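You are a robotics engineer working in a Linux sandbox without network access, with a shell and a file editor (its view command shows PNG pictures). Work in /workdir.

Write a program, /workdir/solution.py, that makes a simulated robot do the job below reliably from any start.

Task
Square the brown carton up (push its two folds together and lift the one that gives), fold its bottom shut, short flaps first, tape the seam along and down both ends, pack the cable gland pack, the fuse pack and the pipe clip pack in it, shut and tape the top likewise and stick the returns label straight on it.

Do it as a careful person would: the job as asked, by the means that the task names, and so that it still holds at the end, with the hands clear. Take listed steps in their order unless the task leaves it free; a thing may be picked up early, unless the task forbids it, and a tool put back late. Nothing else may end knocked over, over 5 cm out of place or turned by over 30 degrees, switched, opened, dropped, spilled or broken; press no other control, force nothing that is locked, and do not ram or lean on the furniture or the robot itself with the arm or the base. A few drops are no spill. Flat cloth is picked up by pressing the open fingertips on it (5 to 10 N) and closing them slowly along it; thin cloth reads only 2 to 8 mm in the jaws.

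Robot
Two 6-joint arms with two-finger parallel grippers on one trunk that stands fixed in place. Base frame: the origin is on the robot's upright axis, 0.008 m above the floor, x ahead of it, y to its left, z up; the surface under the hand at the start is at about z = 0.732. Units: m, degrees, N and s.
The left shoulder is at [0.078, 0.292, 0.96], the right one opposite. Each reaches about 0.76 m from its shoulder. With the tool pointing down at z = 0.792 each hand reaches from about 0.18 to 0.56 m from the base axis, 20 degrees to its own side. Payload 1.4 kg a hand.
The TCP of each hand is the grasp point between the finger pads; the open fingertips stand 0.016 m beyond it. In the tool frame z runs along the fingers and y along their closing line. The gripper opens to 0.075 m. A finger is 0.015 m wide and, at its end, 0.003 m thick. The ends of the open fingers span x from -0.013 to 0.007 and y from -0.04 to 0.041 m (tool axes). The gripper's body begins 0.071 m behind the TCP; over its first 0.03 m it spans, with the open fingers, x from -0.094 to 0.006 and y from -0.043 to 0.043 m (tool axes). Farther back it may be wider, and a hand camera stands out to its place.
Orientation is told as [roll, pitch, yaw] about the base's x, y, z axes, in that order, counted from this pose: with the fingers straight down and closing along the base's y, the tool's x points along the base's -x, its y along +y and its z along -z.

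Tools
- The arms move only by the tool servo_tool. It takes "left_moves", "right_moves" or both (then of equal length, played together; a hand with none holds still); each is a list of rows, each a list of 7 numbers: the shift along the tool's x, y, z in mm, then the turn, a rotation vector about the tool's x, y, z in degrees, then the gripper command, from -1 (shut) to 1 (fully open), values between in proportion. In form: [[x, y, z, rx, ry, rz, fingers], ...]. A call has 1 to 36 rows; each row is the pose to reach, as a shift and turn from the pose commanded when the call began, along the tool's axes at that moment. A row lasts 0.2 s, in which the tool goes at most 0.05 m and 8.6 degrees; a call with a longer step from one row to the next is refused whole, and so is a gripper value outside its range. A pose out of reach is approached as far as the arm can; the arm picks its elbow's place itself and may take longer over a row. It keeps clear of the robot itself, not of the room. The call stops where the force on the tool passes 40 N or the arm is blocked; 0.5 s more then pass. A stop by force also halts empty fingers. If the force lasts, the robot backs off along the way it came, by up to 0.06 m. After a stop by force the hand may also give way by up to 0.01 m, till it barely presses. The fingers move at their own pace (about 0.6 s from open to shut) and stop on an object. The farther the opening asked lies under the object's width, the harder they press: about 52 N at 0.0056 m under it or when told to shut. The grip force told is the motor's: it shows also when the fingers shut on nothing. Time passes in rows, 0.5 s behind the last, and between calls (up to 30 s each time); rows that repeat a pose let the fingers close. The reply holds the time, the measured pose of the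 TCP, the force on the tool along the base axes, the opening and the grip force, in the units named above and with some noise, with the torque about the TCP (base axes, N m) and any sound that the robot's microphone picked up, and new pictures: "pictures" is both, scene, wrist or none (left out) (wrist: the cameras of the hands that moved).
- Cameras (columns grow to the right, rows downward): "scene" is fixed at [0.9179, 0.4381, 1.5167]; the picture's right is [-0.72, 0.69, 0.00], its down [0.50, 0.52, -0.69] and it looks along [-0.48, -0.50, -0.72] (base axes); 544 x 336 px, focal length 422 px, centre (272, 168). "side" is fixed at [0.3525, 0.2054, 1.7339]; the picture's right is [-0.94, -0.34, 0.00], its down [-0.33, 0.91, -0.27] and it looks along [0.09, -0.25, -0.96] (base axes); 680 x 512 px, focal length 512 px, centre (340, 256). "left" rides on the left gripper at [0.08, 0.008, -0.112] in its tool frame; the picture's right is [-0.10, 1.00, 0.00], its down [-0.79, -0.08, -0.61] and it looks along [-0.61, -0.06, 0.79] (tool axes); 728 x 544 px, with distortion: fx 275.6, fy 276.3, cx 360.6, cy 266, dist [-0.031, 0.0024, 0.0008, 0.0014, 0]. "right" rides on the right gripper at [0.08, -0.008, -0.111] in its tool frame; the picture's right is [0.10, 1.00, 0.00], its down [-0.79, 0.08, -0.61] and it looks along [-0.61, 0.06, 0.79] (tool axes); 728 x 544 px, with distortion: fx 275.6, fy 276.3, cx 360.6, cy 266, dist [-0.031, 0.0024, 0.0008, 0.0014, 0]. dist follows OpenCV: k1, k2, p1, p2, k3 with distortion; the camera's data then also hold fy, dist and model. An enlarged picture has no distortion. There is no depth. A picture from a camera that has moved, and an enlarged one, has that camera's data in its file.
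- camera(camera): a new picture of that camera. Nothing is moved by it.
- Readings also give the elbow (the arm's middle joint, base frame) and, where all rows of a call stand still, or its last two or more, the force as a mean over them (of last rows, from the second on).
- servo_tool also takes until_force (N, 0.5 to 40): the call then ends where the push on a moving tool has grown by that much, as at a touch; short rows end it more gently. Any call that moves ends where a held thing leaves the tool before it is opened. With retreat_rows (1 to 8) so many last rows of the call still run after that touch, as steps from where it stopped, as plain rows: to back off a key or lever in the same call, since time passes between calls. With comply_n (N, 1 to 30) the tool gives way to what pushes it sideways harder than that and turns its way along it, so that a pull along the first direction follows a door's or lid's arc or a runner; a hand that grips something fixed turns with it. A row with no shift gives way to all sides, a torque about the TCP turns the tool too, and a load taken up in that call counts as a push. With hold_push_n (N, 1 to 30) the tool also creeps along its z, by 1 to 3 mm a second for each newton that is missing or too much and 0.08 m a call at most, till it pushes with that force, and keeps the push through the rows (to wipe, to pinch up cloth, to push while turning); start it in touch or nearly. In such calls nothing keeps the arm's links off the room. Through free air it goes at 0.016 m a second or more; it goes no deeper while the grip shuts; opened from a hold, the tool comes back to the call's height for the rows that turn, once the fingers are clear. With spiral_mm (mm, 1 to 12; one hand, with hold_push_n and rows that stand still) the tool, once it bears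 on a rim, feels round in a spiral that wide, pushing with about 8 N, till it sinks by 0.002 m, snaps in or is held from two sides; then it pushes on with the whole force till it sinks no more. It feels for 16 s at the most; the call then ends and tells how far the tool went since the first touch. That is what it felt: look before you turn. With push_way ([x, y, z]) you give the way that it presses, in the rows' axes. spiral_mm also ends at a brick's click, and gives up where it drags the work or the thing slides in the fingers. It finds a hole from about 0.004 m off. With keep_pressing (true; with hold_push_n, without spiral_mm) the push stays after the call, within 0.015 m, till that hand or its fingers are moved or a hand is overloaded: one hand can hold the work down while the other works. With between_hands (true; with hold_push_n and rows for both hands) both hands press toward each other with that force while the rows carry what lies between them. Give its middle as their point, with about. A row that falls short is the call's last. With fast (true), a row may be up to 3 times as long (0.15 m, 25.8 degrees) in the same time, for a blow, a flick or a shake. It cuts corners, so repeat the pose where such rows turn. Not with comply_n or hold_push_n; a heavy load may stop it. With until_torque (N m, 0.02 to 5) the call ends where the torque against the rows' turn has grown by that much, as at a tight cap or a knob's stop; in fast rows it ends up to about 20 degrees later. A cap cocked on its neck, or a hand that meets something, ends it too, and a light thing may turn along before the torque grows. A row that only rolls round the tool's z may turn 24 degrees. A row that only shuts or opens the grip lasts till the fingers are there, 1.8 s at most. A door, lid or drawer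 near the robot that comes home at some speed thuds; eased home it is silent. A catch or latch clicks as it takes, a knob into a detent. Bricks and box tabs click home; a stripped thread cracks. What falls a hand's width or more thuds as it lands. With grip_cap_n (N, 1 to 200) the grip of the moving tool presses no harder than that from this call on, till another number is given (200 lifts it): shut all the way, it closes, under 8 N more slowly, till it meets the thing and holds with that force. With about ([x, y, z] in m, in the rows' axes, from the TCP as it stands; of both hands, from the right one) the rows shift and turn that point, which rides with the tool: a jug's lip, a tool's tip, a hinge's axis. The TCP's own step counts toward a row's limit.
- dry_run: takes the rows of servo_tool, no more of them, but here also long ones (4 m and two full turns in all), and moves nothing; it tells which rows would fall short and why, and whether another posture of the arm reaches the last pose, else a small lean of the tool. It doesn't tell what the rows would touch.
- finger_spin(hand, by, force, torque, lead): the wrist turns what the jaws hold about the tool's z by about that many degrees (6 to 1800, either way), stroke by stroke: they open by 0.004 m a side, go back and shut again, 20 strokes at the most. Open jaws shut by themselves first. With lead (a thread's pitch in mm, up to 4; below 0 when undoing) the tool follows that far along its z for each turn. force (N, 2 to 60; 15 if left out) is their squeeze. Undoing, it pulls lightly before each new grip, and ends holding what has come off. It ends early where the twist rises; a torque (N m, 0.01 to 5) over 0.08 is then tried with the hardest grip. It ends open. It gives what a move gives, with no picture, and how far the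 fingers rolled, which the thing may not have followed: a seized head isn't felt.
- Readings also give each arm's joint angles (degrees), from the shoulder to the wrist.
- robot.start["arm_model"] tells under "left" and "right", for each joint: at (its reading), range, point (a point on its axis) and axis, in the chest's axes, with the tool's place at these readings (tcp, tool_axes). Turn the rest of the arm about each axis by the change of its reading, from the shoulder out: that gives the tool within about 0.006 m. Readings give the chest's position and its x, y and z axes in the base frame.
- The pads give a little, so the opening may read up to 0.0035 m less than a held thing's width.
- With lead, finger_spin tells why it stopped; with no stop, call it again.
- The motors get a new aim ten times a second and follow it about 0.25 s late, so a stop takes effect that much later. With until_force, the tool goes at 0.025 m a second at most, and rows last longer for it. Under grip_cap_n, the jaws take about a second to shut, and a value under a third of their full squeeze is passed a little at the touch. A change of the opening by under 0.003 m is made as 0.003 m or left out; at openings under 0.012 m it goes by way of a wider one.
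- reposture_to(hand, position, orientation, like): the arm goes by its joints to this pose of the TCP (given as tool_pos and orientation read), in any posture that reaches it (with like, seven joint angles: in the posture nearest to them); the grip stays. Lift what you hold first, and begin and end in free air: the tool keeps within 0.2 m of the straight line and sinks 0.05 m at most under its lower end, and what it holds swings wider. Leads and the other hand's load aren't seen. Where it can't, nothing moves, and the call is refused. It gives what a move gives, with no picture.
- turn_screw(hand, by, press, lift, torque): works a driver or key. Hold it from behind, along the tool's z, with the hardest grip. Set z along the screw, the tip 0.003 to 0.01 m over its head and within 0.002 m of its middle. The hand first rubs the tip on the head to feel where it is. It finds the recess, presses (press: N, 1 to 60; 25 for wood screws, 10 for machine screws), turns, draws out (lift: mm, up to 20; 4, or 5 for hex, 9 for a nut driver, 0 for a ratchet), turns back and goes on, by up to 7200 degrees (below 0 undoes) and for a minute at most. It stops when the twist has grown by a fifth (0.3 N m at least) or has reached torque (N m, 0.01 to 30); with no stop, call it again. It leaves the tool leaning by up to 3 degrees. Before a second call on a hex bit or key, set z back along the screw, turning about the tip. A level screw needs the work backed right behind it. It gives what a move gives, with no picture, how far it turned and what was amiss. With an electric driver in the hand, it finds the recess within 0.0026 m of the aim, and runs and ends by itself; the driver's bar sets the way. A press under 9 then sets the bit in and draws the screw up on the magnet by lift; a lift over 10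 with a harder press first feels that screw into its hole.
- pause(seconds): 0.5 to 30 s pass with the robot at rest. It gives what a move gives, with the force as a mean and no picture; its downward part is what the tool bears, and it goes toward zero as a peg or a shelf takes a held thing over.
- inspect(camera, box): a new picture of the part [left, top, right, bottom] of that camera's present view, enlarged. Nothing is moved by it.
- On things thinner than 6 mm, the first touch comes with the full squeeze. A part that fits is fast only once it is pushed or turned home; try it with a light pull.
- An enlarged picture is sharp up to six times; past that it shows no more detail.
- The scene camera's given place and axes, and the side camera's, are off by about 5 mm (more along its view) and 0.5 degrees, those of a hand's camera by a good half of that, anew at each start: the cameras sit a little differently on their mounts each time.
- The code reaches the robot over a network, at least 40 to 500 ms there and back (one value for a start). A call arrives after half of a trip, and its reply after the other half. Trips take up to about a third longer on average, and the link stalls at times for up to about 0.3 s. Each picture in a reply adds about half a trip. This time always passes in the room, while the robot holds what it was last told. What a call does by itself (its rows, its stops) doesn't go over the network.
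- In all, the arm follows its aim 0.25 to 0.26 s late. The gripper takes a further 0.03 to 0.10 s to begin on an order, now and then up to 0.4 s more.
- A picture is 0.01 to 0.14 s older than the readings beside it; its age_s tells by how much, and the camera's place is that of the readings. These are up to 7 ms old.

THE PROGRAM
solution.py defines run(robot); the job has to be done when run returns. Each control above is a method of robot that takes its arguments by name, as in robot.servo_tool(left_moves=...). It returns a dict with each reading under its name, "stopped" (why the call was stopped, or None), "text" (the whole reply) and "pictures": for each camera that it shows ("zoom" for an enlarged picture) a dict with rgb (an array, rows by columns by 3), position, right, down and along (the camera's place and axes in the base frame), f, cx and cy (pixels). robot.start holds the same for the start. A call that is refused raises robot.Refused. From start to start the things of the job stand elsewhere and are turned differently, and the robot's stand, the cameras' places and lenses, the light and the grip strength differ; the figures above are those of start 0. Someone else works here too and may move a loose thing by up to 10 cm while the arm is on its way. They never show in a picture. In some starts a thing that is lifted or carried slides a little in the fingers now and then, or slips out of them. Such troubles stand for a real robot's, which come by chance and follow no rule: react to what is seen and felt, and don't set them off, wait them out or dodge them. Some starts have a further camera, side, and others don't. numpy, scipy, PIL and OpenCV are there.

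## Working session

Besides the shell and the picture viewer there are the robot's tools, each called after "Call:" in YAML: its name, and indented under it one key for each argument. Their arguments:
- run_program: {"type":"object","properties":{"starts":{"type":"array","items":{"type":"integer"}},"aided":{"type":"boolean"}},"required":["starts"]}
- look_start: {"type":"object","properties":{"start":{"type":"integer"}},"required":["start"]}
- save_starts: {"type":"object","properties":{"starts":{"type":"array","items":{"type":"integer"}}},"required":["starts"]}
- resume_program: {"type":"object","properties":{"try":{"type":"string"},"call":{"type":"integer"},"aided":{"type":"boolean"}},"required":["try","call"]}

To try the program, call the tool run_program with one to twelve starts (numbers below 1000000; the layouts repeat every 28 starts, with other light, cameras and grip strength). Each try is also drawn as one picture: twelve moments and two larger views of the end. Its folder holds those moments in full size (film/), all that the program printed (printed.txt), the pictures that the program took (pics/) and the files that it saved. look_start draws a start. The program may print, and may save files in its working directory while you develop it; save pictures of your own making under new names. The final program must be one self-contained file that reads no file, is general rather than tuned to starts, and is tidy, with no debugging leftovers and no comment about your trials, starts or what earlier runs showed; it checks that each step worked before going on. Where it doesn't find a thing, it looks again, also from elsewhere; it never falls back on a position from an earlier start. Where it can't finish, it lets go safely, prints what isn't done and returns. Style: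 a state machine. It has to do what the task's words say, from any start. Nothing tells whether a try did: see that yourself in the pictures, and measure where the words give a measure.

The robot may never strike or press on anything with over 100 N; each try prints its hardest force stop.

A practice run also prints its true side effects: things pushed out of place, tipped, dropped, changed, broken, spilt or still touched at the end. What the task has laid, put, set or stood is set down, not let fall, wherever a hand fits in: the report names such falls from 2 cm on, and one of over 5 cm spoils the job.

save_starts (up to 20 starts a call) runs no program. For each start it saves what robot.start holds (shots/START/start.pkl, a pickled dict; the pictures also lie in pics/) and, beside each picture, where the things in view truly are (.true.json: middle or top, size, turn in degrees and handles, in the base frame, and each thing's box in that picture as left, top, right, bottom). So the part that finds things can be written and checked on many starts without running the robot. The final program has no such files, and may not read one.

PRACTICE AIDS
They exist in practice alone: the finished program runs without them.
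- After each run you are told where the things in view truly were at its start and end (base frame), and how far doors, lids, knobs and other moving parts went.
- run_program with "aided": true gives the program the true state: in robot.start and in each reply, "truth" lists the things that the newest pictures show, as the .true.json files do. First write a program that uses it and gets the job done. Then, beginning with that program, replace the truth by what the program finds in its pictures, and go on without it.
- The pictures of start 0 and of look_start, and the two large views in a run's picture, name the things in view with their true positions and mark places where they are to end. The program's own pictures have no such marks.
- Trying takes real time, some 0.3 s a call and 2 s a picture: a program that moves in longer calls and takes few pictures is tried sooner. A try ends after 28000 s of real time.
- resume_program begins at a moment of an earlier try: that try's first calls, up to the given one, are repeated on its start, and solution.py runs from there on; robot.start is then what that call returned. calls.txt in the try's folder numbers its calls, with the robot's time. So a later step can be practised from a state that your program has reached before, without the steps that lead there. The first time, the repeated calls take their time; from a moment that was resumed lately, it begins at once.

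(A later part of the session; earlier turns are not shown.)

```bash
cd /workdir && cat core.py plan.py
```

```text
"""Squares a carton up, folds and tapes its bottom, packs it, folds and tapes its top and labels it.

The job is a state machine (class Job, at the end). Each state moves, then checks by sight or feel that it has
worked, and raises a Setback if not. Before it come the geometry, the soft arms, the planning of hand poses,
the fitting of shapes to pictures and the plans for each step. Units are metres, degrees and newtons.
"""
import re
from collections import Counter, namedtuple
from contextlib import suppress
from copy import copy
from itertools import cycle, product

import cv2
import numpy as np
from scipy.optimize import least_squares
from scipy.spatial.distance import cdist
from scipy.spatial.transform import Rotation

X, Y, Z = np.eye(3)
DOWN = np.diag([-1.0, 1.0, -1.0])


class Setback(Exception):
    """A step did not come out as it should."""


# ---------------------------------------------------------------- geometry

def unit(v):
    v = np.asarray(v, float)
    return v / np.linalg.norm(v)


def cross(a, b):
    a, b = np.asarray(a, float), np.asarray(b, float)
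    return a[..., [1, 2, 0]] * b[..., [2, 0, 1]] - a[..., [2, 0, 1]] * b[..., [1, 2, 0]]


def sin(deg):
    return np.sin(np.radians(deg))


def cos(deg):
    return np.cos(np.radians(deg))


def wrap(deg, period=360):
    return (deg + period / 2) % period - period / 2


def heading(v):
    return np.degrees(np.arctan2(v[1], v[0]))


def rot(axis, deg):
    x, y, z = unit(axis)
    K = np.array([[0, -z, y], [z, 0, -x], [-y, x, 0]])
    return np.eye(3) + sin(deg) * K + (1 - cos(deg)) * K @ K


def rotvec(R):
    return Rotation.from_matrix(R).as_rotvec(degrees=True)


def rpy(roll, pitch, yaw):
    return rot(Z, yaw) @ rot(Y, pitch) @ rot(X, roll) @ DOWN


def aim(z, x=None, y=None):
    """Axes whose z is given and whose x (or y) lies as near as it can to the one given."""
    z = unit(z)
    x = unit(cross(cross(z, x) if y is None else y, z))
    return np.column_stack([x, cross(z, x), z])


def pose(p=(0, 0, 0), R=None):
    T = np.eye(4)
    T[:3, 3] = p
    if R is not None:
        T[:3, :3] = R
    return T


def inv(T):
    return pose(-T[:3, :3].T @ T[:3, 3], T[:3, :3].T)


def app(T, p):
    return np.asarray(p, float) @ T[:3, :3].T + T[:3, 3]


def shifted(T, d):
    return pose(T[:3, 3] + d, T[:3, :3])


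def turned(T, point, axis, deg):
    R = rot(axis, deg)
    return pose(point - R @ point, R) @ T


def apart(A, B):
    """Distance and angle between two poses."""
    c = (np.trace(A[:3, :3].T @ B[:3, :3]) - 1) / 2
    return np.linalg.norm(A[:3, 3] - B[:3, 3]), np.degrees(np.arccos(np.clip(c, -1, 1)))


def blend(A, B, t):
    w = rotvec(A[:3, :3].T @ B[:3, :3])
    R = A[:3, :3] @ Rotation.from_rotvec(w * t, degrees=True).as_matrix()
    return pose(A[:3, 3] * (1 - t) + B[:3, 3] * t, R)


# ---------------------------------------------------------------- the arms

JOINT_LOW = np.array([-148, -88, 2, -88, 2, -118.0])
JOINT_HIGH = np.array([173, 118, 175, 88, 178, 118.0])
STIFFNESS = np.array([80, 80, 80, 10, 10, 10.0])        # N m per radian
DEAD_BAND = np.array([0.1, 0.6, 0.5, 0.6, 0.4, 0.3])    # degrees by which friction holds a joint back
LEAST_BEND = 12                                         # an elbow that is stretched straight may lock
MOST_TRIM = np.array([2, 2, 2, 7, 7, 7])
UPPER_ARM, FOREARM, WRIST_LINK, ELBOW_OFFSET = 0.264, 0.2522, 0.074, np.radians(13.76)
WRIST = np.array([-0.0441, 0, -0.1664])                 # in tool axes
TIP = np.array([0, 0, 0.016])
OPEN = 0.075


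def dot(a, b):
    return (a * b).sum(-1)


def ik(sign, T, least_bend=0):
    """Joint angles of the left (+1) or right (-1) arm for tool poses, and the reach left over."""
    x, z = T[..., :3, 0], T[..., :3, 2]
    W = T[..., :3, 3] + T[..., :3, :3] @ WRIST - [0.06, 0.3 * sign, 0.96]
    az = np.arctan2(W[..., 1], W[..., 0])
    out = np.multiply.outer(np.cos(az), X) + np.multiply.outer(np.sin(az), Y)
    phi = np.arctan2(dot(z, out), z[..., 2]) % (2 * np.pi)
    r = dot(W, out) - 0.02 - WRIST_LINK * np.sin(phi)
    h = W[..., 2] - WRIST_LINK * np.cos(phi)
    span = np.hypot(r, h)
    bend = np.arccos(np.clip((span ** 2 - UPPER_ARM ** 2 - FOREARM ** 2) / (2 * UPPER_ARM * FOREARM), -1, cos(least_bend)))
    q2 = np.arctan2(r, h) - np.arctan2(FOREARM * np.sin(bend), UPPER_ARM + FOREARM * np.cos(bend))
    q3 = bend + ELBOW_OFFSET
    q5 = np.pi / 2 + sign * np.arcsin(np.clip(cross(out, z)[..., 2], -1, 1))
    a5 = -np.cos(phi)[..., None] * out + np.multiply.outer(np.sin(phi), Z)
    q6 = sign * np.arctan2(dot(cross(a5, x), z), -dot(a5, x))
    return np.degrees(np.stack([-sign * az, q2, q3, phi - q2 - q3, q5, q6], -1)), UPPER_ARM + FOREARM - span


def fk(sign, q):
    """Tool poses for joint angles, with a point on and the direction of each joint's axis."""
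    q = np.moveaxis(np.radians(q), -1, 0)[..., None]
    out = np.cos(q[0]) * X - sign * np.sin(q[0]) * Y
    side = cross(Z, out)

    def lean(a):
        return np.sin(a) * out + np.cos(a) * Z

    base = np.array([0.06, 0.3 * sign, 0.96]) + 0 * out
    shoulder = base + 0.02 * out
    elbow = shoulder + UPPER_ARM * lean(q[1])
    cuff = elbow + FOREARM * lean(q[1] + q[2] - ELBOW_OFFSET)
    phi = q[1] + q[2] + q[3]
    wrist = cuff + WRIST_LINK * lean(phi)
    a5 = lean(phi - np.pi / 2)
    z = np.sin(q[4]) * lean(phi) - sign * np.cos(q[4]) * side
    x = sign * np.sin(q[5]) * cross(z, a5) - np.cos(q[5]) * a5
    T = np.zeros(x.shape[:-1] + (4, 4))
    T[..., :3, :] = np.stack([x, cross(z, x), z, wrist - WRIST[0] * x - WRIST[2] * z], -1)
    T[..., 3, 3] = 1
    return (T, np.stack([base, shoulder, elbow, cuff, wrist, wrist], -2),
            np.stack([0 * out - sign * Z, side, side, side, sign * a5, -sign * z], -2))


# Balls (x, y, z, radius; millimetres, tool axes) that enclose one finger and the rest of the hand.
FINGER_BALLS = np.array([(1, 1, 12, 5), (-3, 2, 0, 8), (-3, 4, -16, 9), (-18, 4, -18, 9), (-6, 10, -34, 12),
                         (-30, 10, -36, 12), (-8, 13, -55, 14), (-33, 13, -55, 14), (-58, 13, -55, 14),
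                         (-83, 13, -60, 14)]) / 1000
HAND_BALLS = np.array([(x, y, -75, 18) for x in (-9, -44, -79) for y in (-30, 0, 30)]
                      + [(-44, 0, z, 34) for z in (-105, -135, -165, -190)]
                      + [(x, 0, -122, 10) for x in (0, 20, 40, 60)] + [(87, 0, -122, 17), (-83, 0, -100, 20)]) / 1000


class Block:
    """An oriented box that the arms keep clear of."""

    def __init__(self, T, size, middle=(0, 0, 0)):
        self.T, self.half = T @ pose(middle), np.asarray(size, float) / 2

    def distance(self, points):
        d = np.abs((points - self.T[:3, 3]) @ self.T[:3, :3]) - self.half
        return np.linalg.norm(np.maximum(d, 0), axis=-1) + np.minimum(d.max(-1), 0)


class Balls:
    """Balls (x, y, z, radius) that an arm keeps clear of."""

    def __init__(self, balls):
        self.balls = balls

    def distance(self, points):
        parts = np.array_split(points.reshape(-1, 3), 1 + points.size // 15000)
        return np.concatenate([(cdist(part, self.balls[:, :3]) - self.balls[:, 3]).min(1) for part in parts]).reshape(points.shape[:-1])


TRUNK = [Block(pose((0.0, 0, 0.78)), (0.33, 0.86, 0.18)), Block(pose((-0.03, 0, 1.3)), (0.08, 0.08, 1.0)),
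         Block(pose((0.06, 0.3, 0.9)), (0.13, 0.13, 0.2)), Block(pose((0.06, -0.3, 0.9)), (0.13, 0.13, 0.2))]


class Way:
    """A waypoint: where the tool is to be, the force it is to exert there and its opening."""

    def __init__(self, T, force=(0, 0, 0), gap=None):
        self.T, self.force, self.gap = T, np.asarray(force, float), gap


class Arm:
    """One soft arm. Its joints and its foot lie a little off what is told of them, and commands lead
    the wanted pose by what load and friction take away."""

    def __init__(self, name, reply):
        self.name, self.sign = name, 1 if name == 'left' else -1
        self.offset, self.shift = np.zeros(6), np.zeros(3)
        self.read(reply)
        self.order, self.adrift = self.gap, False
        self.carry()
        self.halted()

    def read(self, reply):
        self.told = pose(reply[self.name + '_tool_pos'], rpy(*reply[self.name + '_orientation']))
        self.T = self.truly(self.told)
        self.q = ik(self.sign, self.T)[0]
        self.gap, self.joints = reply[self.name + '_finger_gap'], reply[self.name + '_joint angles']

    def truly(self, told):
        return shifted(fk(self.sign, ik(self.sign, told)[0] + self.offset)[0], self.shift)

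    def as_told(self, T):
        return fk(self.sign, ik(self.sign, shifted(T, -self.shift))[0] - self.offset)[0]

    def calibrate(self, offset, shift):
        goal, self.offset, self.shift = self.as_told(self.goal), offset, shift
        self.T, self.goal = self.truly(self.told), self.truly(goal)
        self.q = ik(self.sign, self.T)[0]

    def leeway(self, T):
        """How far poses are inside the arm's limits, in degrees or millimetres of reach."""
        q, slack = ik(self.sign, pose(-self.shift) @ T)
        return np.minimum(np.minimum(q - self.offset - JOINT_LOW, JOINT_HIGH + self.offset - q).min(-1), slack * 1000 - 3)

    def halted(self):
        self.command, self.goal = self.told, self.T
        self.force, self.lead, self.trim = np.zeros(3), np.zeros(6), np.zeros(6)

    def carry(self, weight=0.0, middle=TIP, contact=TIP, balls=()):
        """Tells the arm what it holds: its weight, middle, working point and shape, in tool axes."""
        self.weight, self.middle, self.contact, self.load = weight, middle, contact, np.reshape(balls, (-1, 4))

    def balls(self, q, gap=None):
        """The balls that enclose the arm and its load at these joint angles."""
        finger = FINGER_BALLS + [0, (self.gap if gap is None else gap) / 2, 0, 0]
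        local = np.vstack([finger, finger * [1, -1, 1, 1], HAND_BALLS, self.load])
        T, joints, axes = fk(self.sign, q)
        hand = np.swapaxes(T[..., :3, :3] @ local[:, :3].T, -1, -2) + T[..., None, :3, 3]
        elbow, cuff, wrist = joints[..., 2, :], joints[..., 3, :], joints[..., 4, :]
        crook = elbow + 0.24 * cross(cuff - elbow, axes[..., 2, :])
        links = [wrist + d * self.sign * axes[..., 4, :] for d in (0.035, 0.065)]
        links += [cuff + t * (crook - cuff) for t in np.linspace(0, 1, 6)] + [elbow]
        middles = np.concatenate([hand, np.stack(links, -2)], -2)
        radii = np.concatenate([local[:, 3], [0.046, 0.046, 0.046, 0.048, 0.052, 0.06, 0.068, 0.068, 0.06]])
        return np.concatenate([middles, np.broadcast_to(radii[:, None], middles.shape[:-1] + (1,))], -1)

    def clearance(self, q, obstacles, gap=None):
        balls = self.balls(q, gap)
        return np.min([(o.distance(balls[..., :3]) - balls[..., 3]).min(-1) for o in obstacles], 0)

    def route(self, T, obstacles, other, gap, margin=0.025):
        """Poses that lead the arm to T past the obstacles and the other arm when joined in joint space, or None.
        The robot itself judges its arms as they are commanded."""
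        obstacles, judged = obstacles + [Balls(other.balls(other.q))], TRUNK + [Balls(other.balls(ik(other.sign, other.command)[0]))]

        def clearance(q):
            return np.minimum(self.clearance(q, obstacles, gap), self.clearance(q - self.offset, judged, gap))

        ends = np.array([ik(self.sign, self.goal)[0], ik(self.sign, T)[0]])
        room = np.minimum(clearance(ends) - 0.003, margin)

        def free(a, b):
            q = np.linspace(a, b, int(np.abs(b - a).max() / 2.5) + 2)
            need = np.minimum((room + 0.0006 * np.abs(q[:, None] - ends).max(-1)).min(1), margin)
            return (clearance(q) >= need).all()

        if free(*ends):
            return [T]
        rng = np.random.default_rng(0)
        trees, weight = ([[ends[0]]], [[ends[1]]]), np.array([1, 1, 0.8, 0.5, 0.4, 0.2])
        for i in range(1500):
            spread = (8 + i / 15) / np.sqrt(weight)
            q = np.clip(rng.normal(ends[0] + rng.random() * (ends[1] - ends[0]), spread), JOINT_LOW + 8, JOINT_HIGH - 8)
            if q[2] < 25 or np.abs(ik(self.sign, fk(self.sign, q)[0])[0] - q).max() > 1 or not free(q, q):
                continue
            joined = []
            for tree in trees:
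                near = sorted(tree, key=lambda path: np.linalg.norm((path[-1] - q) * weight))[:3]
                path = next((path for path in near if free(path[-1], q)), None)
                if path is not None:
                    tree.append(path + [q])
                    joined.append(path)
            if len(joined) == 2:
                path, at, poses = joined[0] + [q] + joined[1][::-1], 0, []
                while at < len(path) - 1:
                    at = next(k for k in range(len(path) - 1, at, -1) if k == at + 1 or free(path[at], path[k]))
                    poses.append(fk(self.sign, path[at])[0])
                return poses
        return None

    def levers(self, q, point):
        """Motion of a point of the tool per radian of each joint."""
        T, points, axes = fk(self.sign, q)
        return cross(axes, (T[..., :3, :] @ [*point, 1])[..., None, :] - points)

    def pressing(self, poses, force):
        """Where the tool is commanded to when its fingertips exert a force in these poses."""
        q = ik(self.sign, poses)[0]
        return fk(self.sign, q + np.degrees(self.levers(q, TIP) @ force / STIFFNESS))[0]

    def step(self, T, force):
        """Moves the goal on to T and returns the command that brings the tool there."""
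        q = ik(self.sign, T)[0]
        change = q - ik(self.sign, self.goal)[0]
        self.lead = np.clip(self.lead + change / 0.4, -1, 1)
        self.trim = self.trim * np.exp(-np.abs(change).max() / 25)
        self.goal, self.force = T, force
        torque = self.levers(q, self.contact) @ force + self.levers(q, self.middle) @ (self.weight * Z)
        return self.limited(self.as_told(fk(self.sign, q + np.degrees(torque / STIFFNESS) + self.lead * DEAD_BAND + self.trim)[0]))

    def limited(self, command):
        return fk(self.sign, np.clip(ik(self.sign, command, LEAST_BEND)[0], JOINT_LOW - 2, JOINT_HIGH + 2))[0]

    def error(self):
        """Where the contact point is, less where it is meant to be."""
        return app(self.T, self.contact) - app(self.goal, self.contact)

    def correct(self, blocked=()):
        """Works the remaining error into the next command, except along blocked directions."""
        goal = shifted(self.goal, sum((d * (d @ self.error()) for d in blocked), np.zeros(3)))
        miss = ik(self.sign, goal)[0] - self.q
        off = np.abs(miss) > 0.12
        self.trim = np.clip(self.trim + 0.8 * miss * off, -MOST_TRIM, MOST_TRIM)
        self.lead = np.where(off & (miss * self.lead < 0), 0.5 * np.sign(miss), self.lead)

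    def resistance(self, direction):
        """The force that the contact point meets along a direction, reckoned from how far it lags."""
        levers = self.levers(self.q, self.contact)
        give = levers.T / STIFFNESS @ levers @ direction
        return self.force @ direction - give @ self.error() / (give @ give)

    def push(self):
        """The force that the contact point exerts, reckoned from how far the joints are bent."""
        torque = STIFFNESS * np.radians(ik(self.sign, self.command)[0] - ik(self.sign, self.told)[0])
        torque -= self.levers(self.q, self.middle) @ (self.weight * Z)
        trust = 1 / (STIFFNESS * (DEAD_BAND + 0.1))
        return np.linalg.lstsq(self.levers(self.q, self.contact) * trust[:, None], torque * trust, rcond=None)[0]


class Body:
    """Both arms."""

    def __init__(self, robot):
        self.robot, self.heard, self.trail = robot, '', []
        self.left, self.right = self.arms = Arm('left', robot.start), Arm('right', robot.start)

    def take(self, reply):
        for arm in self.arms:
            arm.read(reply)
        self.heard += ' '.join(re.findall('heard: (.*)', reply['text']))
        return reply

    def move(self, left=None, right=None, speed=0.2, rest=0, by_joints=False, **options):
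        """Leads the arms through waypoints together."""
        ways = {}
        for arm, way in ((self.left, left), (self.right, right)):
            if way is not None:
                ways[arm] = [w if isinstance(w, Way) else Way(w) for w in (way if isinstance(way, list) else [way])]
        rows = []
        for i in range(max(map(len, ways.values()))):
            legs = {arm: (Way(arm.goal, arm.force, arm.order), way[min(i, len(way) - 1)]) for arm, way in ways.items()}
            count = max(self.rows_for(arm, a.T, b.T, speed, by_joints) for arm, (a, b) in legs.items())
            self.trail.append({arm: None if by_joints else Way(arm.goal, gap=arm.order) for arm in ways})
            for t in np.arange(1, count + 1) / count:
                rows.append({})
                for arm, (a, b) in legs.items():
                    if by_joints:
                        T = fk(arm.sign, (1 - t) * ik(arm.sign, a.T)[0] + t * ik(arm.sign, b.T)[0])[0]
                    else:
                        T = blend(a.T, b.T, t)
                    arm.order = a.gap if b.gap is None else b.gap if by_joints else (1 - t) * a.gap + t * b.gap
                    rows[-1][arm] = arm.step(T, (1 - t) * a.force + t * b.force), arm.order
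        self.play(rows + rows[-1:] * rest, options)

    @staticmethod
    def rows_for(arm, A, B, speed, by_joints):
        length, angle = apart(A, B)
        if by_joints:
            angle = max(angle, np.abs(ik(arm.sign, A)[0] - ik(arm.sign, B)[0]).max())
        return max(1, int(np.ceil(max(length / (0.2 * speed), angle / min(8.3, 3 + 25 * speed)))))

    def play(self, rows, options):
        """Sends rows of commands. A stop makes both arms slack, so one that only holds still is told its command
        again. Something that slides out of a hand which carries nothing is no reason to stop."""
        moving, through, self.heard, patience = list(rows[0]), True, '', len(rows) + 2
        while rows:
            batch, last = [], {arm: arm.command for arm in rows[0]}
            for row in rows:
                parts = max(self.rows_for(arm, last[arm], T, 0.24, False) for arm, (T, _) in row.items())
                batch += [{arm: (blend(last[arm], T, (k + 1) / parts), gap) for arm, (T, gap) in row.items()}
                          for k in range(parts)]
                last = {arm: T for arm, (T, _) in row.items()}
            moves = {}
            for arm in last:
                steps = [(inv(arm.command) @ row[arm][0], row[arm][1]) for row in batch[:36]]
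                moves[arm.name + '_moves'] = [
                    [*(1000 * D[:3, 3]).tolist(), *rotvec(D[:3, :3]).tolist(), min(1.0, float(2 * gap / OPEN - 1))]
                    for D, gap in steps]
                arm.command = batch[:36][-1][arm][0]
            resting = {arm: arm.told for arm in self.arms if arm not in last}
            reply = self.take(self.robot.servo_tool(**moves, **options))
            stop, rows = reply['stopped'], batch[36:]
            if stop:
                still = {arm: (arm.command, arm.order) for arm in self.arms if arm not in moving and through and patience}
                for arm in self.arms:
                    arm.command, arm.adrift = resting.get(arm, arm.told), True
                through &= 'left the tool' in stop and not any(arm.weight and arm.name + ' hand' in stop for arm in self.arms)
                rows, patience = [still] * bool(still), patience - 1
                if through and patience > 0:
                    rows = [{**still, **row} for row in batch[int(re.search(r'\d+|$', stop).group() or 36):] or batch[-1:]]
            elif 'out of reach' in reply['text']:
                for arm in last:
                    arm.halted()
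                    self.anchor(arm)
                raise Setback('an arm has fallen short')
        if not through:
            for arm in moving:
                arm.halted()
            raise Setback('an arm has been stopped')

    def clear(self, *arms):
        """Notes that these arms are in free air."""
        self.trail.append(dict.fromkeys(arms))

    def go(self, arm, way, **options):
        self.move(**{arm.name: way}, **options)

    def other(self, arm):
        return self.right if arm is self.left else self.left

    def travel(self, arm, T, obstacles, gap=None):
        """Takes an arm to T through free air."""
        poses = arm.route(T, obstacles, self.other(arm), max(arm.gap, gap or 0))
        if poses is None:
            raise Setback('no free way for the %s arm' % arm.name)
        if arm.adrift:
            self.anchor(arm)
        self.go(arm, [Way(P, gap=gap) for P in poses], by_joints=True)

    def settle(self, *arms, within=0.002, blocked=(), tries=3):
        """Corrects the arms until their contact points are where they are meant to be. Returns whether they are."""
        for left in range(tries, -1, -1):
            off = [arm for arm in arms if
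                   np.linalg.norm(arm.error() - sum((d * (d @ arm.error()) for d in blocked), np.zeros(3))) > within]
            if not off or not left:
                return not off
            for arm in off:
                arm.correct(blocked)
            self.move(**{arm.name: Way(arm.goal, arm.force) for arm in off})

    def grip(self, arm, gap, cap=200):
        self.go(arm, Way(arm.goal, arm.force, gap), rest=7, grip_cap_n=cap)
        return arm.gap

    def wait(self, seconds):
        self.take(self.robot.pause(seconds=seconds))

    def anchor(self, arm):
        """Rows count from an arm's last command. When a call has ended early that is in doubt, so it is given one outright."""
        T, arm.adrift = arm.limited(arm.told), True
        angles = Rotation.from_matrix(T[:3, :3] @ DOWN).as_euler('xyz', degrees=True)
        with suppress(self.robot.Refused):
            self.take(self.robot.reposture_to(hand=arm.name, position=T[:3, 3].tolist(), orientation=angles.tolist(), like=list(arm.joints)))
            arm.command, arm.adrift = T, False


# ---------------------------------------------------------------- choosing how to hold the tool

ATTITUDES = np.array([rot(Z, az) @ rot(Y, -lean) @ rot(Z, spin - az) @ DOWN for lean in range(0, 91, 10)
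                      for az in np.linspace(0, 360, max(1, round(36 * sin(lean))), endpoint=False)
                      for spin in range(0, 360, 15)])


def at(points, R, contact=TIP):
    """Tool poses, one for each attitude and point, that bring the contact to the points."""
    points = np.reshape(points, (-1, 3))
    T = np.zeros(R.shape[:-2] + (len(points), 4, 4))
    T[..., :3, :3] = R[..., None, :, :]
    T[..., :3, 3] = points - (R @ contact)[..., None, :]
    T[..., 3, 3] = 1
    return T


class Options:
    """Sequences of poses by which an arm could do a step, rated by how well they keep from the arm's
    limits and from the obstacles, which are given for each pose. The fingers' ends may touch things."""

    def __init__(self, arm, poses, obstacles, gaps=0.0, cost=0.0, most=400, touch=True):
        poses = np.asarray(poses)
        free = arm.leeway(poses).min(1)
        cost = cost + 3 * np.exp(-free.clip(0) / 7)
        order = np.array([k for k in np.argsort(cost) if free[k] > 3], int)
        if len(order) > most:
            order = order[(np.linspace(0, 1, most) ** 2 * (len(order) - most)).astype(int) + np.arange(most)]
        if not len(order):
            raise Setback('the %s arm cannot reach' % arm.name)
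        q = ik(arm.sign, poses[order])[0]
        balls = np.stack([arm.balls(q[:, k], g) for k, g in enumerate(np.broadcast_to(gaps, q.shape[1]))], 1)
        rest = np.delete(balls, [0, 1, 10, 11], -2) if touch else balls
        wanted = np.linalg.norm(rest[0, 0, :, :3] - app(poses[order[0], 0], TIP), axis=-1)
        wanted = np.clip(0.3 * wanted, 0.005 if touch else 0.02, 0.03)
        room = np.min([(o.distance(rest[:, k, :, :3]) - rest[:, k, :, 3]) / wanted
                       for k, some in enumerate(obstacles) for o in some + TRUNK], (0, 2))
        fits = room > -0.1
        if not fits.any():
            raise Setback('the %s arm has no room' % arm.name)
        self.poses, self.balls = poses[order][fits], balls[fits]
        self.cost = (cost[order] + 3 * np.exp(-3 * room))[fits]
        self.rating = np.full(len(poses), np.inf)
        self.rating[order[fits]] = self.cost

    def beside(self, balls):
        """The costs with the other arm's balls, given for each pose, in the way."""
        room = np.min([(Balls(theirs).distance(mine[..., :3]) - mine[..., 3]).min(1)
                       for mine, theirs in zip(np.swapaxes(self.balls, 0, 1), cycle(balls))], 0)
        return self.cost + 4 * np.exp(-room / 0.015), room

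    def best(self, balls=None):
        cost, room = (self.cost, np.ones(len(self.cost))) if balls is None else self.beside(balls)
        k = cost.argmin()
        if room[k] < 0.004:
            raise Setback('the arms would be in each other\'s way')
        return Plan(self.poses[k], self.balls[k], cost[k])


Plan = namedtuple('Plan', 'poses balls cost')


def together(a, b):
    """The best plans for two arms that go through their poses side by side."""
    found = []
    for i in {0, a.beside(b.balls[b.cost.argmin()])[0].argmin()}:
        for _ in range(2):
            j = b.beside(a.balls[i])[0].argmin()
            cost = a.beside(b.balls[j])[0]
            i = cost.argmin()
        found.append((cost[i] + b.cost[j], j))
    j = min(found)[1]
    return a.best(b.balls[j]), Plan(b.poses[j], b.balls[j], b.cost[j])


def leaning(toward, within):
    """The attitudes whose fingers point within an angle of a direction, and a cost for how far they are off it."""
    along = ATTITUDES[:, :, 2] @ unit(toward)
    return ATTITUDES[along > cos(within)], 1 - along[along > cos(within)]


def gripping(toward, within):
    """Those of them in which the fingertips grip a face in that direction. Their edge on the camera's side is slippery."""
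    R, off = leaning(toward, within)
    x, _, z = (toward @ R).T
    grips = (x < 0.55 * z) & (x > -0.8 * z)
    return R[grips], off[grips]


# ---------------------------------------------------------------- the carton

LENGTH, WIDTH, FLAP, BOARD, SLOT = 0.22, 0.15, 0.075, 0.004, 0.006
FLAT, OPENED, SHUT = 2, (0, 0, 0, 0), (90, 90, 90, 90)      # angles: of the corners at first, and of the flaps


def cuboid(size, middle=(0, 0, 0)):
    return np.array([(x, y, z) for x in (-0.5, 0.5) for y in (-0.5, 0.5) for z in (-0.5, 0.5)]) * size + middle


def flap_frame(B, side, angle=0.0, corner=90.0):
    """The frame of an upper flap: origin on its hinge, z toward its edge, x out of its outer face. B is the
    carton's frame, with x along the seam toward the right. Sides count from there: 0 and 2 are the short ones."""
    if side % 2:
        hinge = pose((0.075 * cos(corner), 0.075 * sin(corner), 0.0505), rot(Z, 90))
    else:
        hinge = pose((0.11, 0, 0.047), rot(Z, corner - 90))
    return B @ np.diag([-1, -1, 1, 1] if side > 1 else [1] * 4) @ hinge @ pose((BOARD / 2, 0, 0), rot(Y, -angle))


def carton_pieces(B, upper=OPENED, lower=OPENED, corner=90.0):
    """The corners of the walls and flaps."""
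    pieces = []
    for side in range(4):
        span, height = (LENGTH, 0.101) if side % 2 else (WIDTH, 0.094)
        pieces.append(app(flap_frame(B, side, 0, corner), cuboid((BOARD, span, height), (0, 0, -height / 2))))
        flap = cuboid((BOARD, span - SLOT, FLAP), (0, 0, FLAP / 2))
        pieces.append(app(flap_frame(B, side, upper[side], corner), flap))
        pieces.append(app(flap_frame(B @ np.diag([1, 1, -1, 1]), side, lower[side], corner), flap))
    return pieces


def carton_blocks(B, angles=OPENED):
    """Walls and upper flaps of the standing carton. A flap whose angle is None is left out."""
    blocks = []
    for side, angle in enumerate(angles):
        span = LENGTH if side % 2 else WIDTH
        blocks.append(Block(flap_frame(B, side), (BOARD, span, 0.175), (0, 0, -0.0875)))
        if angle is not None:
            blocks.append(Block(flap_frame(B, side, angle), (BOARD, span, FLAP), (0, 0, FLAP / 2)))
    return blocks


def rim(length, width, z=0.0):
    """Points all round a rectangle."""
    t = np.linspace(-0.5, 0.5, 9)
    return np.array([p for a in t for b in (-0.5, 0.5) for p in ((a * length, b * width, z), (b * length, a * width, z))])


def spacing(poses, points, obstacles):
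    """How far the points of a thing keep from the obstacles at each of its poses."""
    placed = np.swapaxes(poses[..., :3, :3] @ points.T, -1, -2) + poses[..., None, :3, 3]
    return np.min([o.distance(placed).min(-1) for o in obstacles], 0)


def places(xs, ys, yaws, z):
    return np.array([pose((x, y, z), R) for R in [rot(Z, yaw) for yaw in yaws] for x in xs for y in ys])
```

```bash
cd /workdir && cat step4.py dev.py tn.py x1.py; ls runs 2>/dev/null | tail -3; ls | head -80
```

```text
# ---------------------------------------------------------------- turning the carton over and packing it

PIVOT, ON_ITS_SIDE = (0, 0.04, 0.007), pose((0, 0.03, 0.079), rot(Z, -12) @ rot(X, 90))
FLOOR = -0.045
Berth = namedtuple('Berth', 'across lean height')
BERTHS = {'cable gland pack': Berth(0.039, 20, 0), 'pipe clip pack': Berth(-0.034, -10, 0), 'fuse pack': Berth(0.004, 0, 0.039)}


def packing_holds(pack):
    return pack_holds(pack, (-50, -40, -30), pack.size[0] / 2 - 0.022)


def way_in(B, pack, held):
    """Poses of the tool from above the open carton down to a pack's berth. The hand only just fits in: it goes
    down midway between the end walls, and leans to lay the pack to one side."""
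    across, lean, height = BERTHS[pack.name]
    facing, tilt = rot(Z, heading(-held[:, 0])), np.degrees(np.arccos(-held[2, 2]))
    corners = cuboid(pack.size, pack.middle)
    outline = np.vstack([corners, app(held, [(-0.096, 0, -0.05), (0.099, 0, -0.134)])])

    def tool(least_tilt, up):
        R = rot(X, lean) @ rot(Y, min(0, tilt - least_tilt)) @ facing
        along = outline @ R[0]
        return pose((0.002 - (along.max() + along.min()) / 2, across - min(up, 0.045) * sin(lean),
                     FLOOR + height + up - (corners @ R[2]).min()), R) @ held

    return B @ [tool(60, 0.19 - height), tool(53, 0.11 - height), tool(42, 0.045), tool(40, 0)]


def plan_packing(arm, room, pack, carton):
    holds, around = packing_holds(pack), room.around(*room.packs)
    ways = [way_in(carton.B, pack, held) for held in holds.held]
    cost = Options(arm, ways, [around] * 4, pack.size[1], holds.cost + 6 * (holds.held[:, 2, 2] + cos(45)) ** 2).rating
    cost = rate_holds(arm, pack.T @ holds.taken, room.around(pack) + carton.blocks(), OPEN, cost)
    if cost.min() > 6:
        raise Setback('the %s lies awkwardly' % pack.name)
    return holds.taken[cost.argmin()], holds.held[cost.argmin()], None


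# ================================================================ development harness (not part of the final program)
import pickle, io, time, traceback
np.set_printoptions(precision=3, suppress=True, linewidth=160)
_G = globals(); _print = print; _log = _pk = None
def print(*a): _print(*a, file=_log, flush=True)
def fmt(v, k=1): return ','.join(f'{x * k:.0f}' for x in v)
def leeway(sign, T):
    q, slack = ik(sign, T); return np.minimum(np.minimum(q - JOINT_LOW, JOINT_HIGH - q).min(-1), slack * 1000)
class D: n = 0; share = 0; truth = {}; fresh = {}; job = None; o = None; pics = 0; t0 = time.time(); views = []
class Counted:
    def __init__(s, r): s.r = r; s.start = r.start; s.Refused = r.Refused
    def __getattr__(s, name):
        def call(**kw):
            D.n += 1
            o = getattr(s.r, name)(**kw)
            if name in ('camera', 'inspect'): D.fresh = {t['name']: t for t in o.get('truth') or []}; D.truth.update(D.fresh); D.o = o
            return o
        return call
class Pk(pickle.Pickler):
    def persistent_id(s, o):
        if isinstance(o, Counted): return 'robot'
        if isinstance(o, type) and _G.get(o.__name__) is o: return o.__name__
def dumps(o):
    f = io.BytesIO(); Pk(f).dump(o); return f.getvalue()
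def loads(b, robot=None):
    u = pickle.Unpickler(io.BytesIO(b)); u.persistent_load = lambda n: robot if n == 'robot' else _G[n]; return u.load()
def _vget(v):
    d = dict(v.__dict__, colours={}); d['rgb'] = cv2.imencode('.jpg', (v.rgb / v.gains).clip(0, 255).round().astype('u1'), [1, 97, 7, 0x111111])[1]; d['hidden'] = cv2.imencode('.png', v.hidden)[1]; return d
def _vset(v, d):
    v.__dict__.update(d); v.rgb = cv2.imdecode(d['rgb'], 1).astype('f4') * v.gains; v.hidden = cv2.imdecode(d['hidden'], 0)
View.__getstate__, View.__setstate__ = _vget, _vset
def patch(cls):
    def deco(f):
        old = getattr(cls, f.__name__); setattr(cls, f.__name__, lambda s, *a, **k: f(old, s, *a, **k)); return _G.get(f.__name__)
    return deco
def record(kind, **k): pickle.dump((kind, D.n, dumps(dict(k, truth=D.truth, fresh=list(D.fresh)))), _pk); _pk.flush()
def carton_text():
    c = D.fresh.get('brown carton')
    d = {''.join(w[0] for w in n.split()[2:]): t['now'] for n, t in D.fresh.items() if 'now' in t}
    w = d.get('lw', d.get('rw', 180 - d.get('bw', 999)))
    return 'wall %.0f ' % w + ' '.join(f'{k}={v:.0f}' for k, v in sorted(d.items()) if k[-1] == 'f' and abs(v) > 1.5) + (' @%s y%.0f t%.0f' % (fmt(np.add(c['centre'], D.fresh.get('brown carton back wall', c)['centre']), 500), c['yaw'], c['tilt']) if c else '')
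def arm_text(a): return f"{a.name[0]} {fmt(app(a.T, a.contact), 1000)} e {fmt(a.error(), 1000)} F {fmt(a.push())} g {a.gap * 1000:.0f}"
def hooks():
    @patch(Body)
    def take(old, s, o):
        D.fresh = {t['name']: t for t in o.get('truth') or []}; D.truth.update(D.fresh); D.o = o
        if o.get('stopped'): print('!STOP', D.n, o['stopped'][:150])
        for k in o:
            if 'out of reach' in k: print('!SHORT', D.n, k[:5], str(o[k])[-90:])
        h = re.findall('heard: (.*)', o.get('text', ''))
        if h and h != ['rip']: print('!SOUND', D.n, h)
        return old(s, o)
    @patch(Body)
    def play(old, s, rows, options):
        for arm in rows[0]:
            T = np.array([r[arm][0] for r in rows]); T = T[leeway(arm.sign, T).argmin()]
            if leeway(arm.sign, T) < 0.01: print('!reach', D.n + 1, arm.name, ik(arm.sign, T)[0].round(0))
        r = old(s, rows, options)
        who = [f for f in traceback.extract_stack() if f.name not in ('play', '<lambda>', 'move', 'go')][-1]
        print(' ', D.n, who.name, ' | '.join(arm_text(a) for a in rows[0]), '#', carton_text(), 'rip' * ('rip' in s.heard))
        record('move', arms=s.arms); return r
    @patch(Eyes)
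    def view(old, s, camera, box=None):
        v = old(s, camera, box); v.n = D.n; record('view', view=v, camera=camera, arms=s.body.arms); return v
    @patch(Carton)
    def find(old, s, views, loose):
        r = old(s, views, loose); print('~', D.n, 'carton', r, len(views), 'share %.2f' % D.share, fmt(s.B[:3, 3], 1000), 'y%.1f c%.0f' % (heading(s.B[:, 0]), s.corner), fmt(s.upper), '#', carton_text()); record('fit', views=[v.n for v in views], pieces=carton_pieces(s.B, s.upper, s.lower, s.corner)); return r
    @patch(Thing)
    def find(old, s, views, *a):
        r = old(s, views, *a)
        if s.T is not None: record('fit', views=[v.n for v in views], pieces=[app(s.T, p) for p in s.pieces])
        if len(views) < 9: t = D.truth.get(s.name.replace('tape', 'blue tape').replace('carton', 'brown carton')); print('~', D.n, s.name, r, len(views), 'share %.2f' % D.share, r and (fmt(s.T[:2, 3], 1000), round(heading(s.T[:, 0]))), t and (fmt(t['centre'], 1000), t['yaw']), *([fmt(s.T[2, :3], 100), t and t['tilt']] if s.fallen else []))
        return r
    @patch(Thing)
    def find_hold(old, s, view, tool, held):
        r = old(s, view, tool, held); views = [view]; t = D.fresh.get(s.name.replace('tape', 'blue tape'))
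        if r is not None: record('fit', views=[v.n for v in views], pieces=[app(tool @ inv(r), p) for p in s.pieces]); d = inv(held) @ r
        print('~', D.n, 'hold', r is not None and (fmt(d[:3, 3], 1000), fmt(rotvec(d[:3, :3])), fmt(app(tool @ inv(r), s.middle), 1000)), t and (fmt(t['centre'], 1000), t['tilt'])); return r
    def fit2(*a, fit=fit):
        r = fit(*a); D.share = r[1]; return r
    _G['fit'] = fit2
    @patch(Job)
    def enter(old, s, state):
        record('state', job=s, state=state.__name__); print('=', D.n, state.__name__, '%.0fs' % (time.time() - D.t0), carton_text())
        if state.__name__ in UNTIL and D.n > (RESUME or {'n': 0})['n']:
            UNTIL.remove(state.__name__)
            if state.__name__ not in UNTIL: return None
        try: return old(s, state)
        except Exception as e:
            print('!SETBACK' if isinstance(e, Setback) else '!CRASH', D.n, e if isinstance(e, Setback) else repr(e), [f.name + ':%d' % f.lineno for f in traceback.extract_tb(e.__traceback__) if f.name not in ('enter', '<lambda>')]); raise
    @patch(Job)
    def come_away(old, s):
        try: return old(s)
        except Exception as e:
            print('!RECOVER' if isinstance(e, Setback) else '!CRASH', D.n, repr(e), [f.name + ':%d' % f.lineno for f in traceback.extract_tb(e.__traceback__) if f.name != '<lambda>']); raise
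def upgrade(room):
    room.packs.sort(key=lambda p: -p.size[2])
    things = lambda r: [r.flat, r.gun, r.label, r.leaflet] + r.packs
    for old, new in zip(things(room), things(Room())): old.__dict__ = {**new.__dict__, **{k: v for k, v in old.__dict__.items() if k in ('T', 'held', 'holder', 'fallen', 'corner')}}; old.__class__ = new.__class__
    return room
def run(robot):
    global _log, _pk
    _log, _pk = open('log.txt', 'w'), open('log.pkl', 'wb'); hooks(); robot = Counted(robot)
    if RESUME:
        e = loads(RESUME['state'], robot); job, state, D.n, D.truth = e['job'], RESUME.get('as') or e['state'], RESUME['n'], e['truth']; upgrade(job.room); job.carton and job.carton.__dict__.setdefault('sprung', False); [a.__dict__.setdefault('adrift', False) for a in job.body.arms]
    else: job, state = Job(robot), 'survey'
    if RESUME and 'arms' in RESUME:
        for a, b in zip(job.body.arms, loads(RESUME['arms'], robot)['arms']): a.__dict__.update(b.__dict__)
    job.__dict__.setdefault('torn', False); job.setbacks = Counter(); job.__dict__.setdefault('done', {'pack the ' + p.name for p in job.__dict__.get('packed', [])}); job.body.__dict__.setdefault('trail', [dict.fromkeys(job.body.arms)]); D.job = job; job.body.take(robot.start)
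    try: job.run(getattr(job, state))
    except Setback: pass
    except Exception: print('!CRASH', traceback.format_exc())
    print('= end', D.n, '%.0fs' % (time.time() - D.t0), carton_text())
exec(open('ld.py').read())
import re,os
for d in sorted(sum((glob.glob('runs/%s_start*'%a) for a in sys.argv[1:]),[])):
    if not os.path.exists(d+'/log.txt'): continue
    L=open(d+'/log.txt').read().split('\n'); i=[k for k,l in enumerate(L) if re.match(r'= \d+ turn ',l)]
    if not i: continue
    ns=[int(l.split()[0]) for l in L[i[0]:] if ' lead ' in l][:7]; out=[]
    for k,n,b in mk.records(d[5:]):
        if k=='move' and n in ns[2:]:
            e=loads(b); T=e['truth']; c=lambda s:np.array(T['brown carton'+s]['centre']); ok=all('brown carton'+s in e['fresh'] for s in ('',' back wall',' left wall'))
            m=(c('')+c(' back wall'))/2; x=unit(m-c(' left wall')); y=unit(c('')-c(' back wall')); l,r=e['arms']
            if n==ns[2]: s=np.sign((app(l.T,TIP)-m)@y); att='z %s r %s'%(fmt(l.T[:3,2]@np.column_stack([x,cross(Z,x),Z]),10),fmt(r.T[:3,2]@np.column_stack([x,cross(Z,x),Z]),10))
            R=aim(cross(x,s*y),x=x)
            out.append('%s/%s e%.0f%s'%(fmt(((app(l.T,TIP)-m)@R)[1:],1000),fmt(((app(r.T,TIP+.008*X)-m)@R)[1:],1000),l.error()[2]*1000,'' if ok else '?'))
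    print(d[5:].replace('start',''),att,' | '.join(out))

def exp(self):
    self.turn_over()
    body, carton = self.body, self.carton
    there=self.work @ ON_ITS_SIDE
    path, plans = plan_lift(body.arms, carton, there, PIVOT, self.room.z + 0.187, self.room.around())
    def lead(k, squeeze, lift=0.0, speed=0.06,t=1):
        body.move(*(Way(blend(plan.poses[k-1],plan.poses[k],t), arm.sign * squeeze * path[k][:3, 0] + lift * Z) for arm, plan in zip(body.arms, plans)), speed=speed)
    def snap():
        self.eyes.view('left',[230,170,500,400]); self.eyes.view('right',[180,100,560,420]); self.eyes.close_up('scene',carton.B[:3,3],0.22)
    self.bring({arm: Way(plan.poses[0], gap=0) for arm, plan in zip(body.arms, plans)})
    body.settle(*body.arms)
    S=11
    for squeeze in (0, 3, S): lead(1, squeeze)
    snap()
    for k in (2, 3): lead(k, S, 0.5, 0.04); snap()
    for t in (.5,.7,.85,1): lead(4, S, 0.5, 0.04,t); snap()
    lead(5,S,0.5,0.04)
Job.exp=exp; STAGES.append(('exp',))
149_start105
150_start105
151_start105
__pycache__
cal.pkl
cal2.py
cal3.py
chk.py
core.py
da
dev.py
dry.py
drystub.py
e.py
ends.py
g.py
g1.py
g2.py
g3.py
holds.pkl
holds2.pkl
job0.py
job1.py
job2.py
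job3.py
job4.py
job5.py
job9.py
last
last.sh
lay.pkl
lay.py
lay2.py
lay_old.pkl
ld.py
lg
log.pkl
log.txt
map1.py
map2.py
maps.py
meas.pkl
mk.py
mont.py
old
p1.py
pics
pk.py
plan.py
q.py
rg
rips
rl.py
room.py
runs
see.py
shots
show.sh
slips.py
sm
solution.py
start0
step1.py
step2.py
step3.py
step4.py
step5.py
sub.py
t.py
t1.py
t2.py
t2b.py
t2c.py
t3.py
tn.py
top.py
tr.py
v
viz.py
wm.py
works.pkl
x1.py
```

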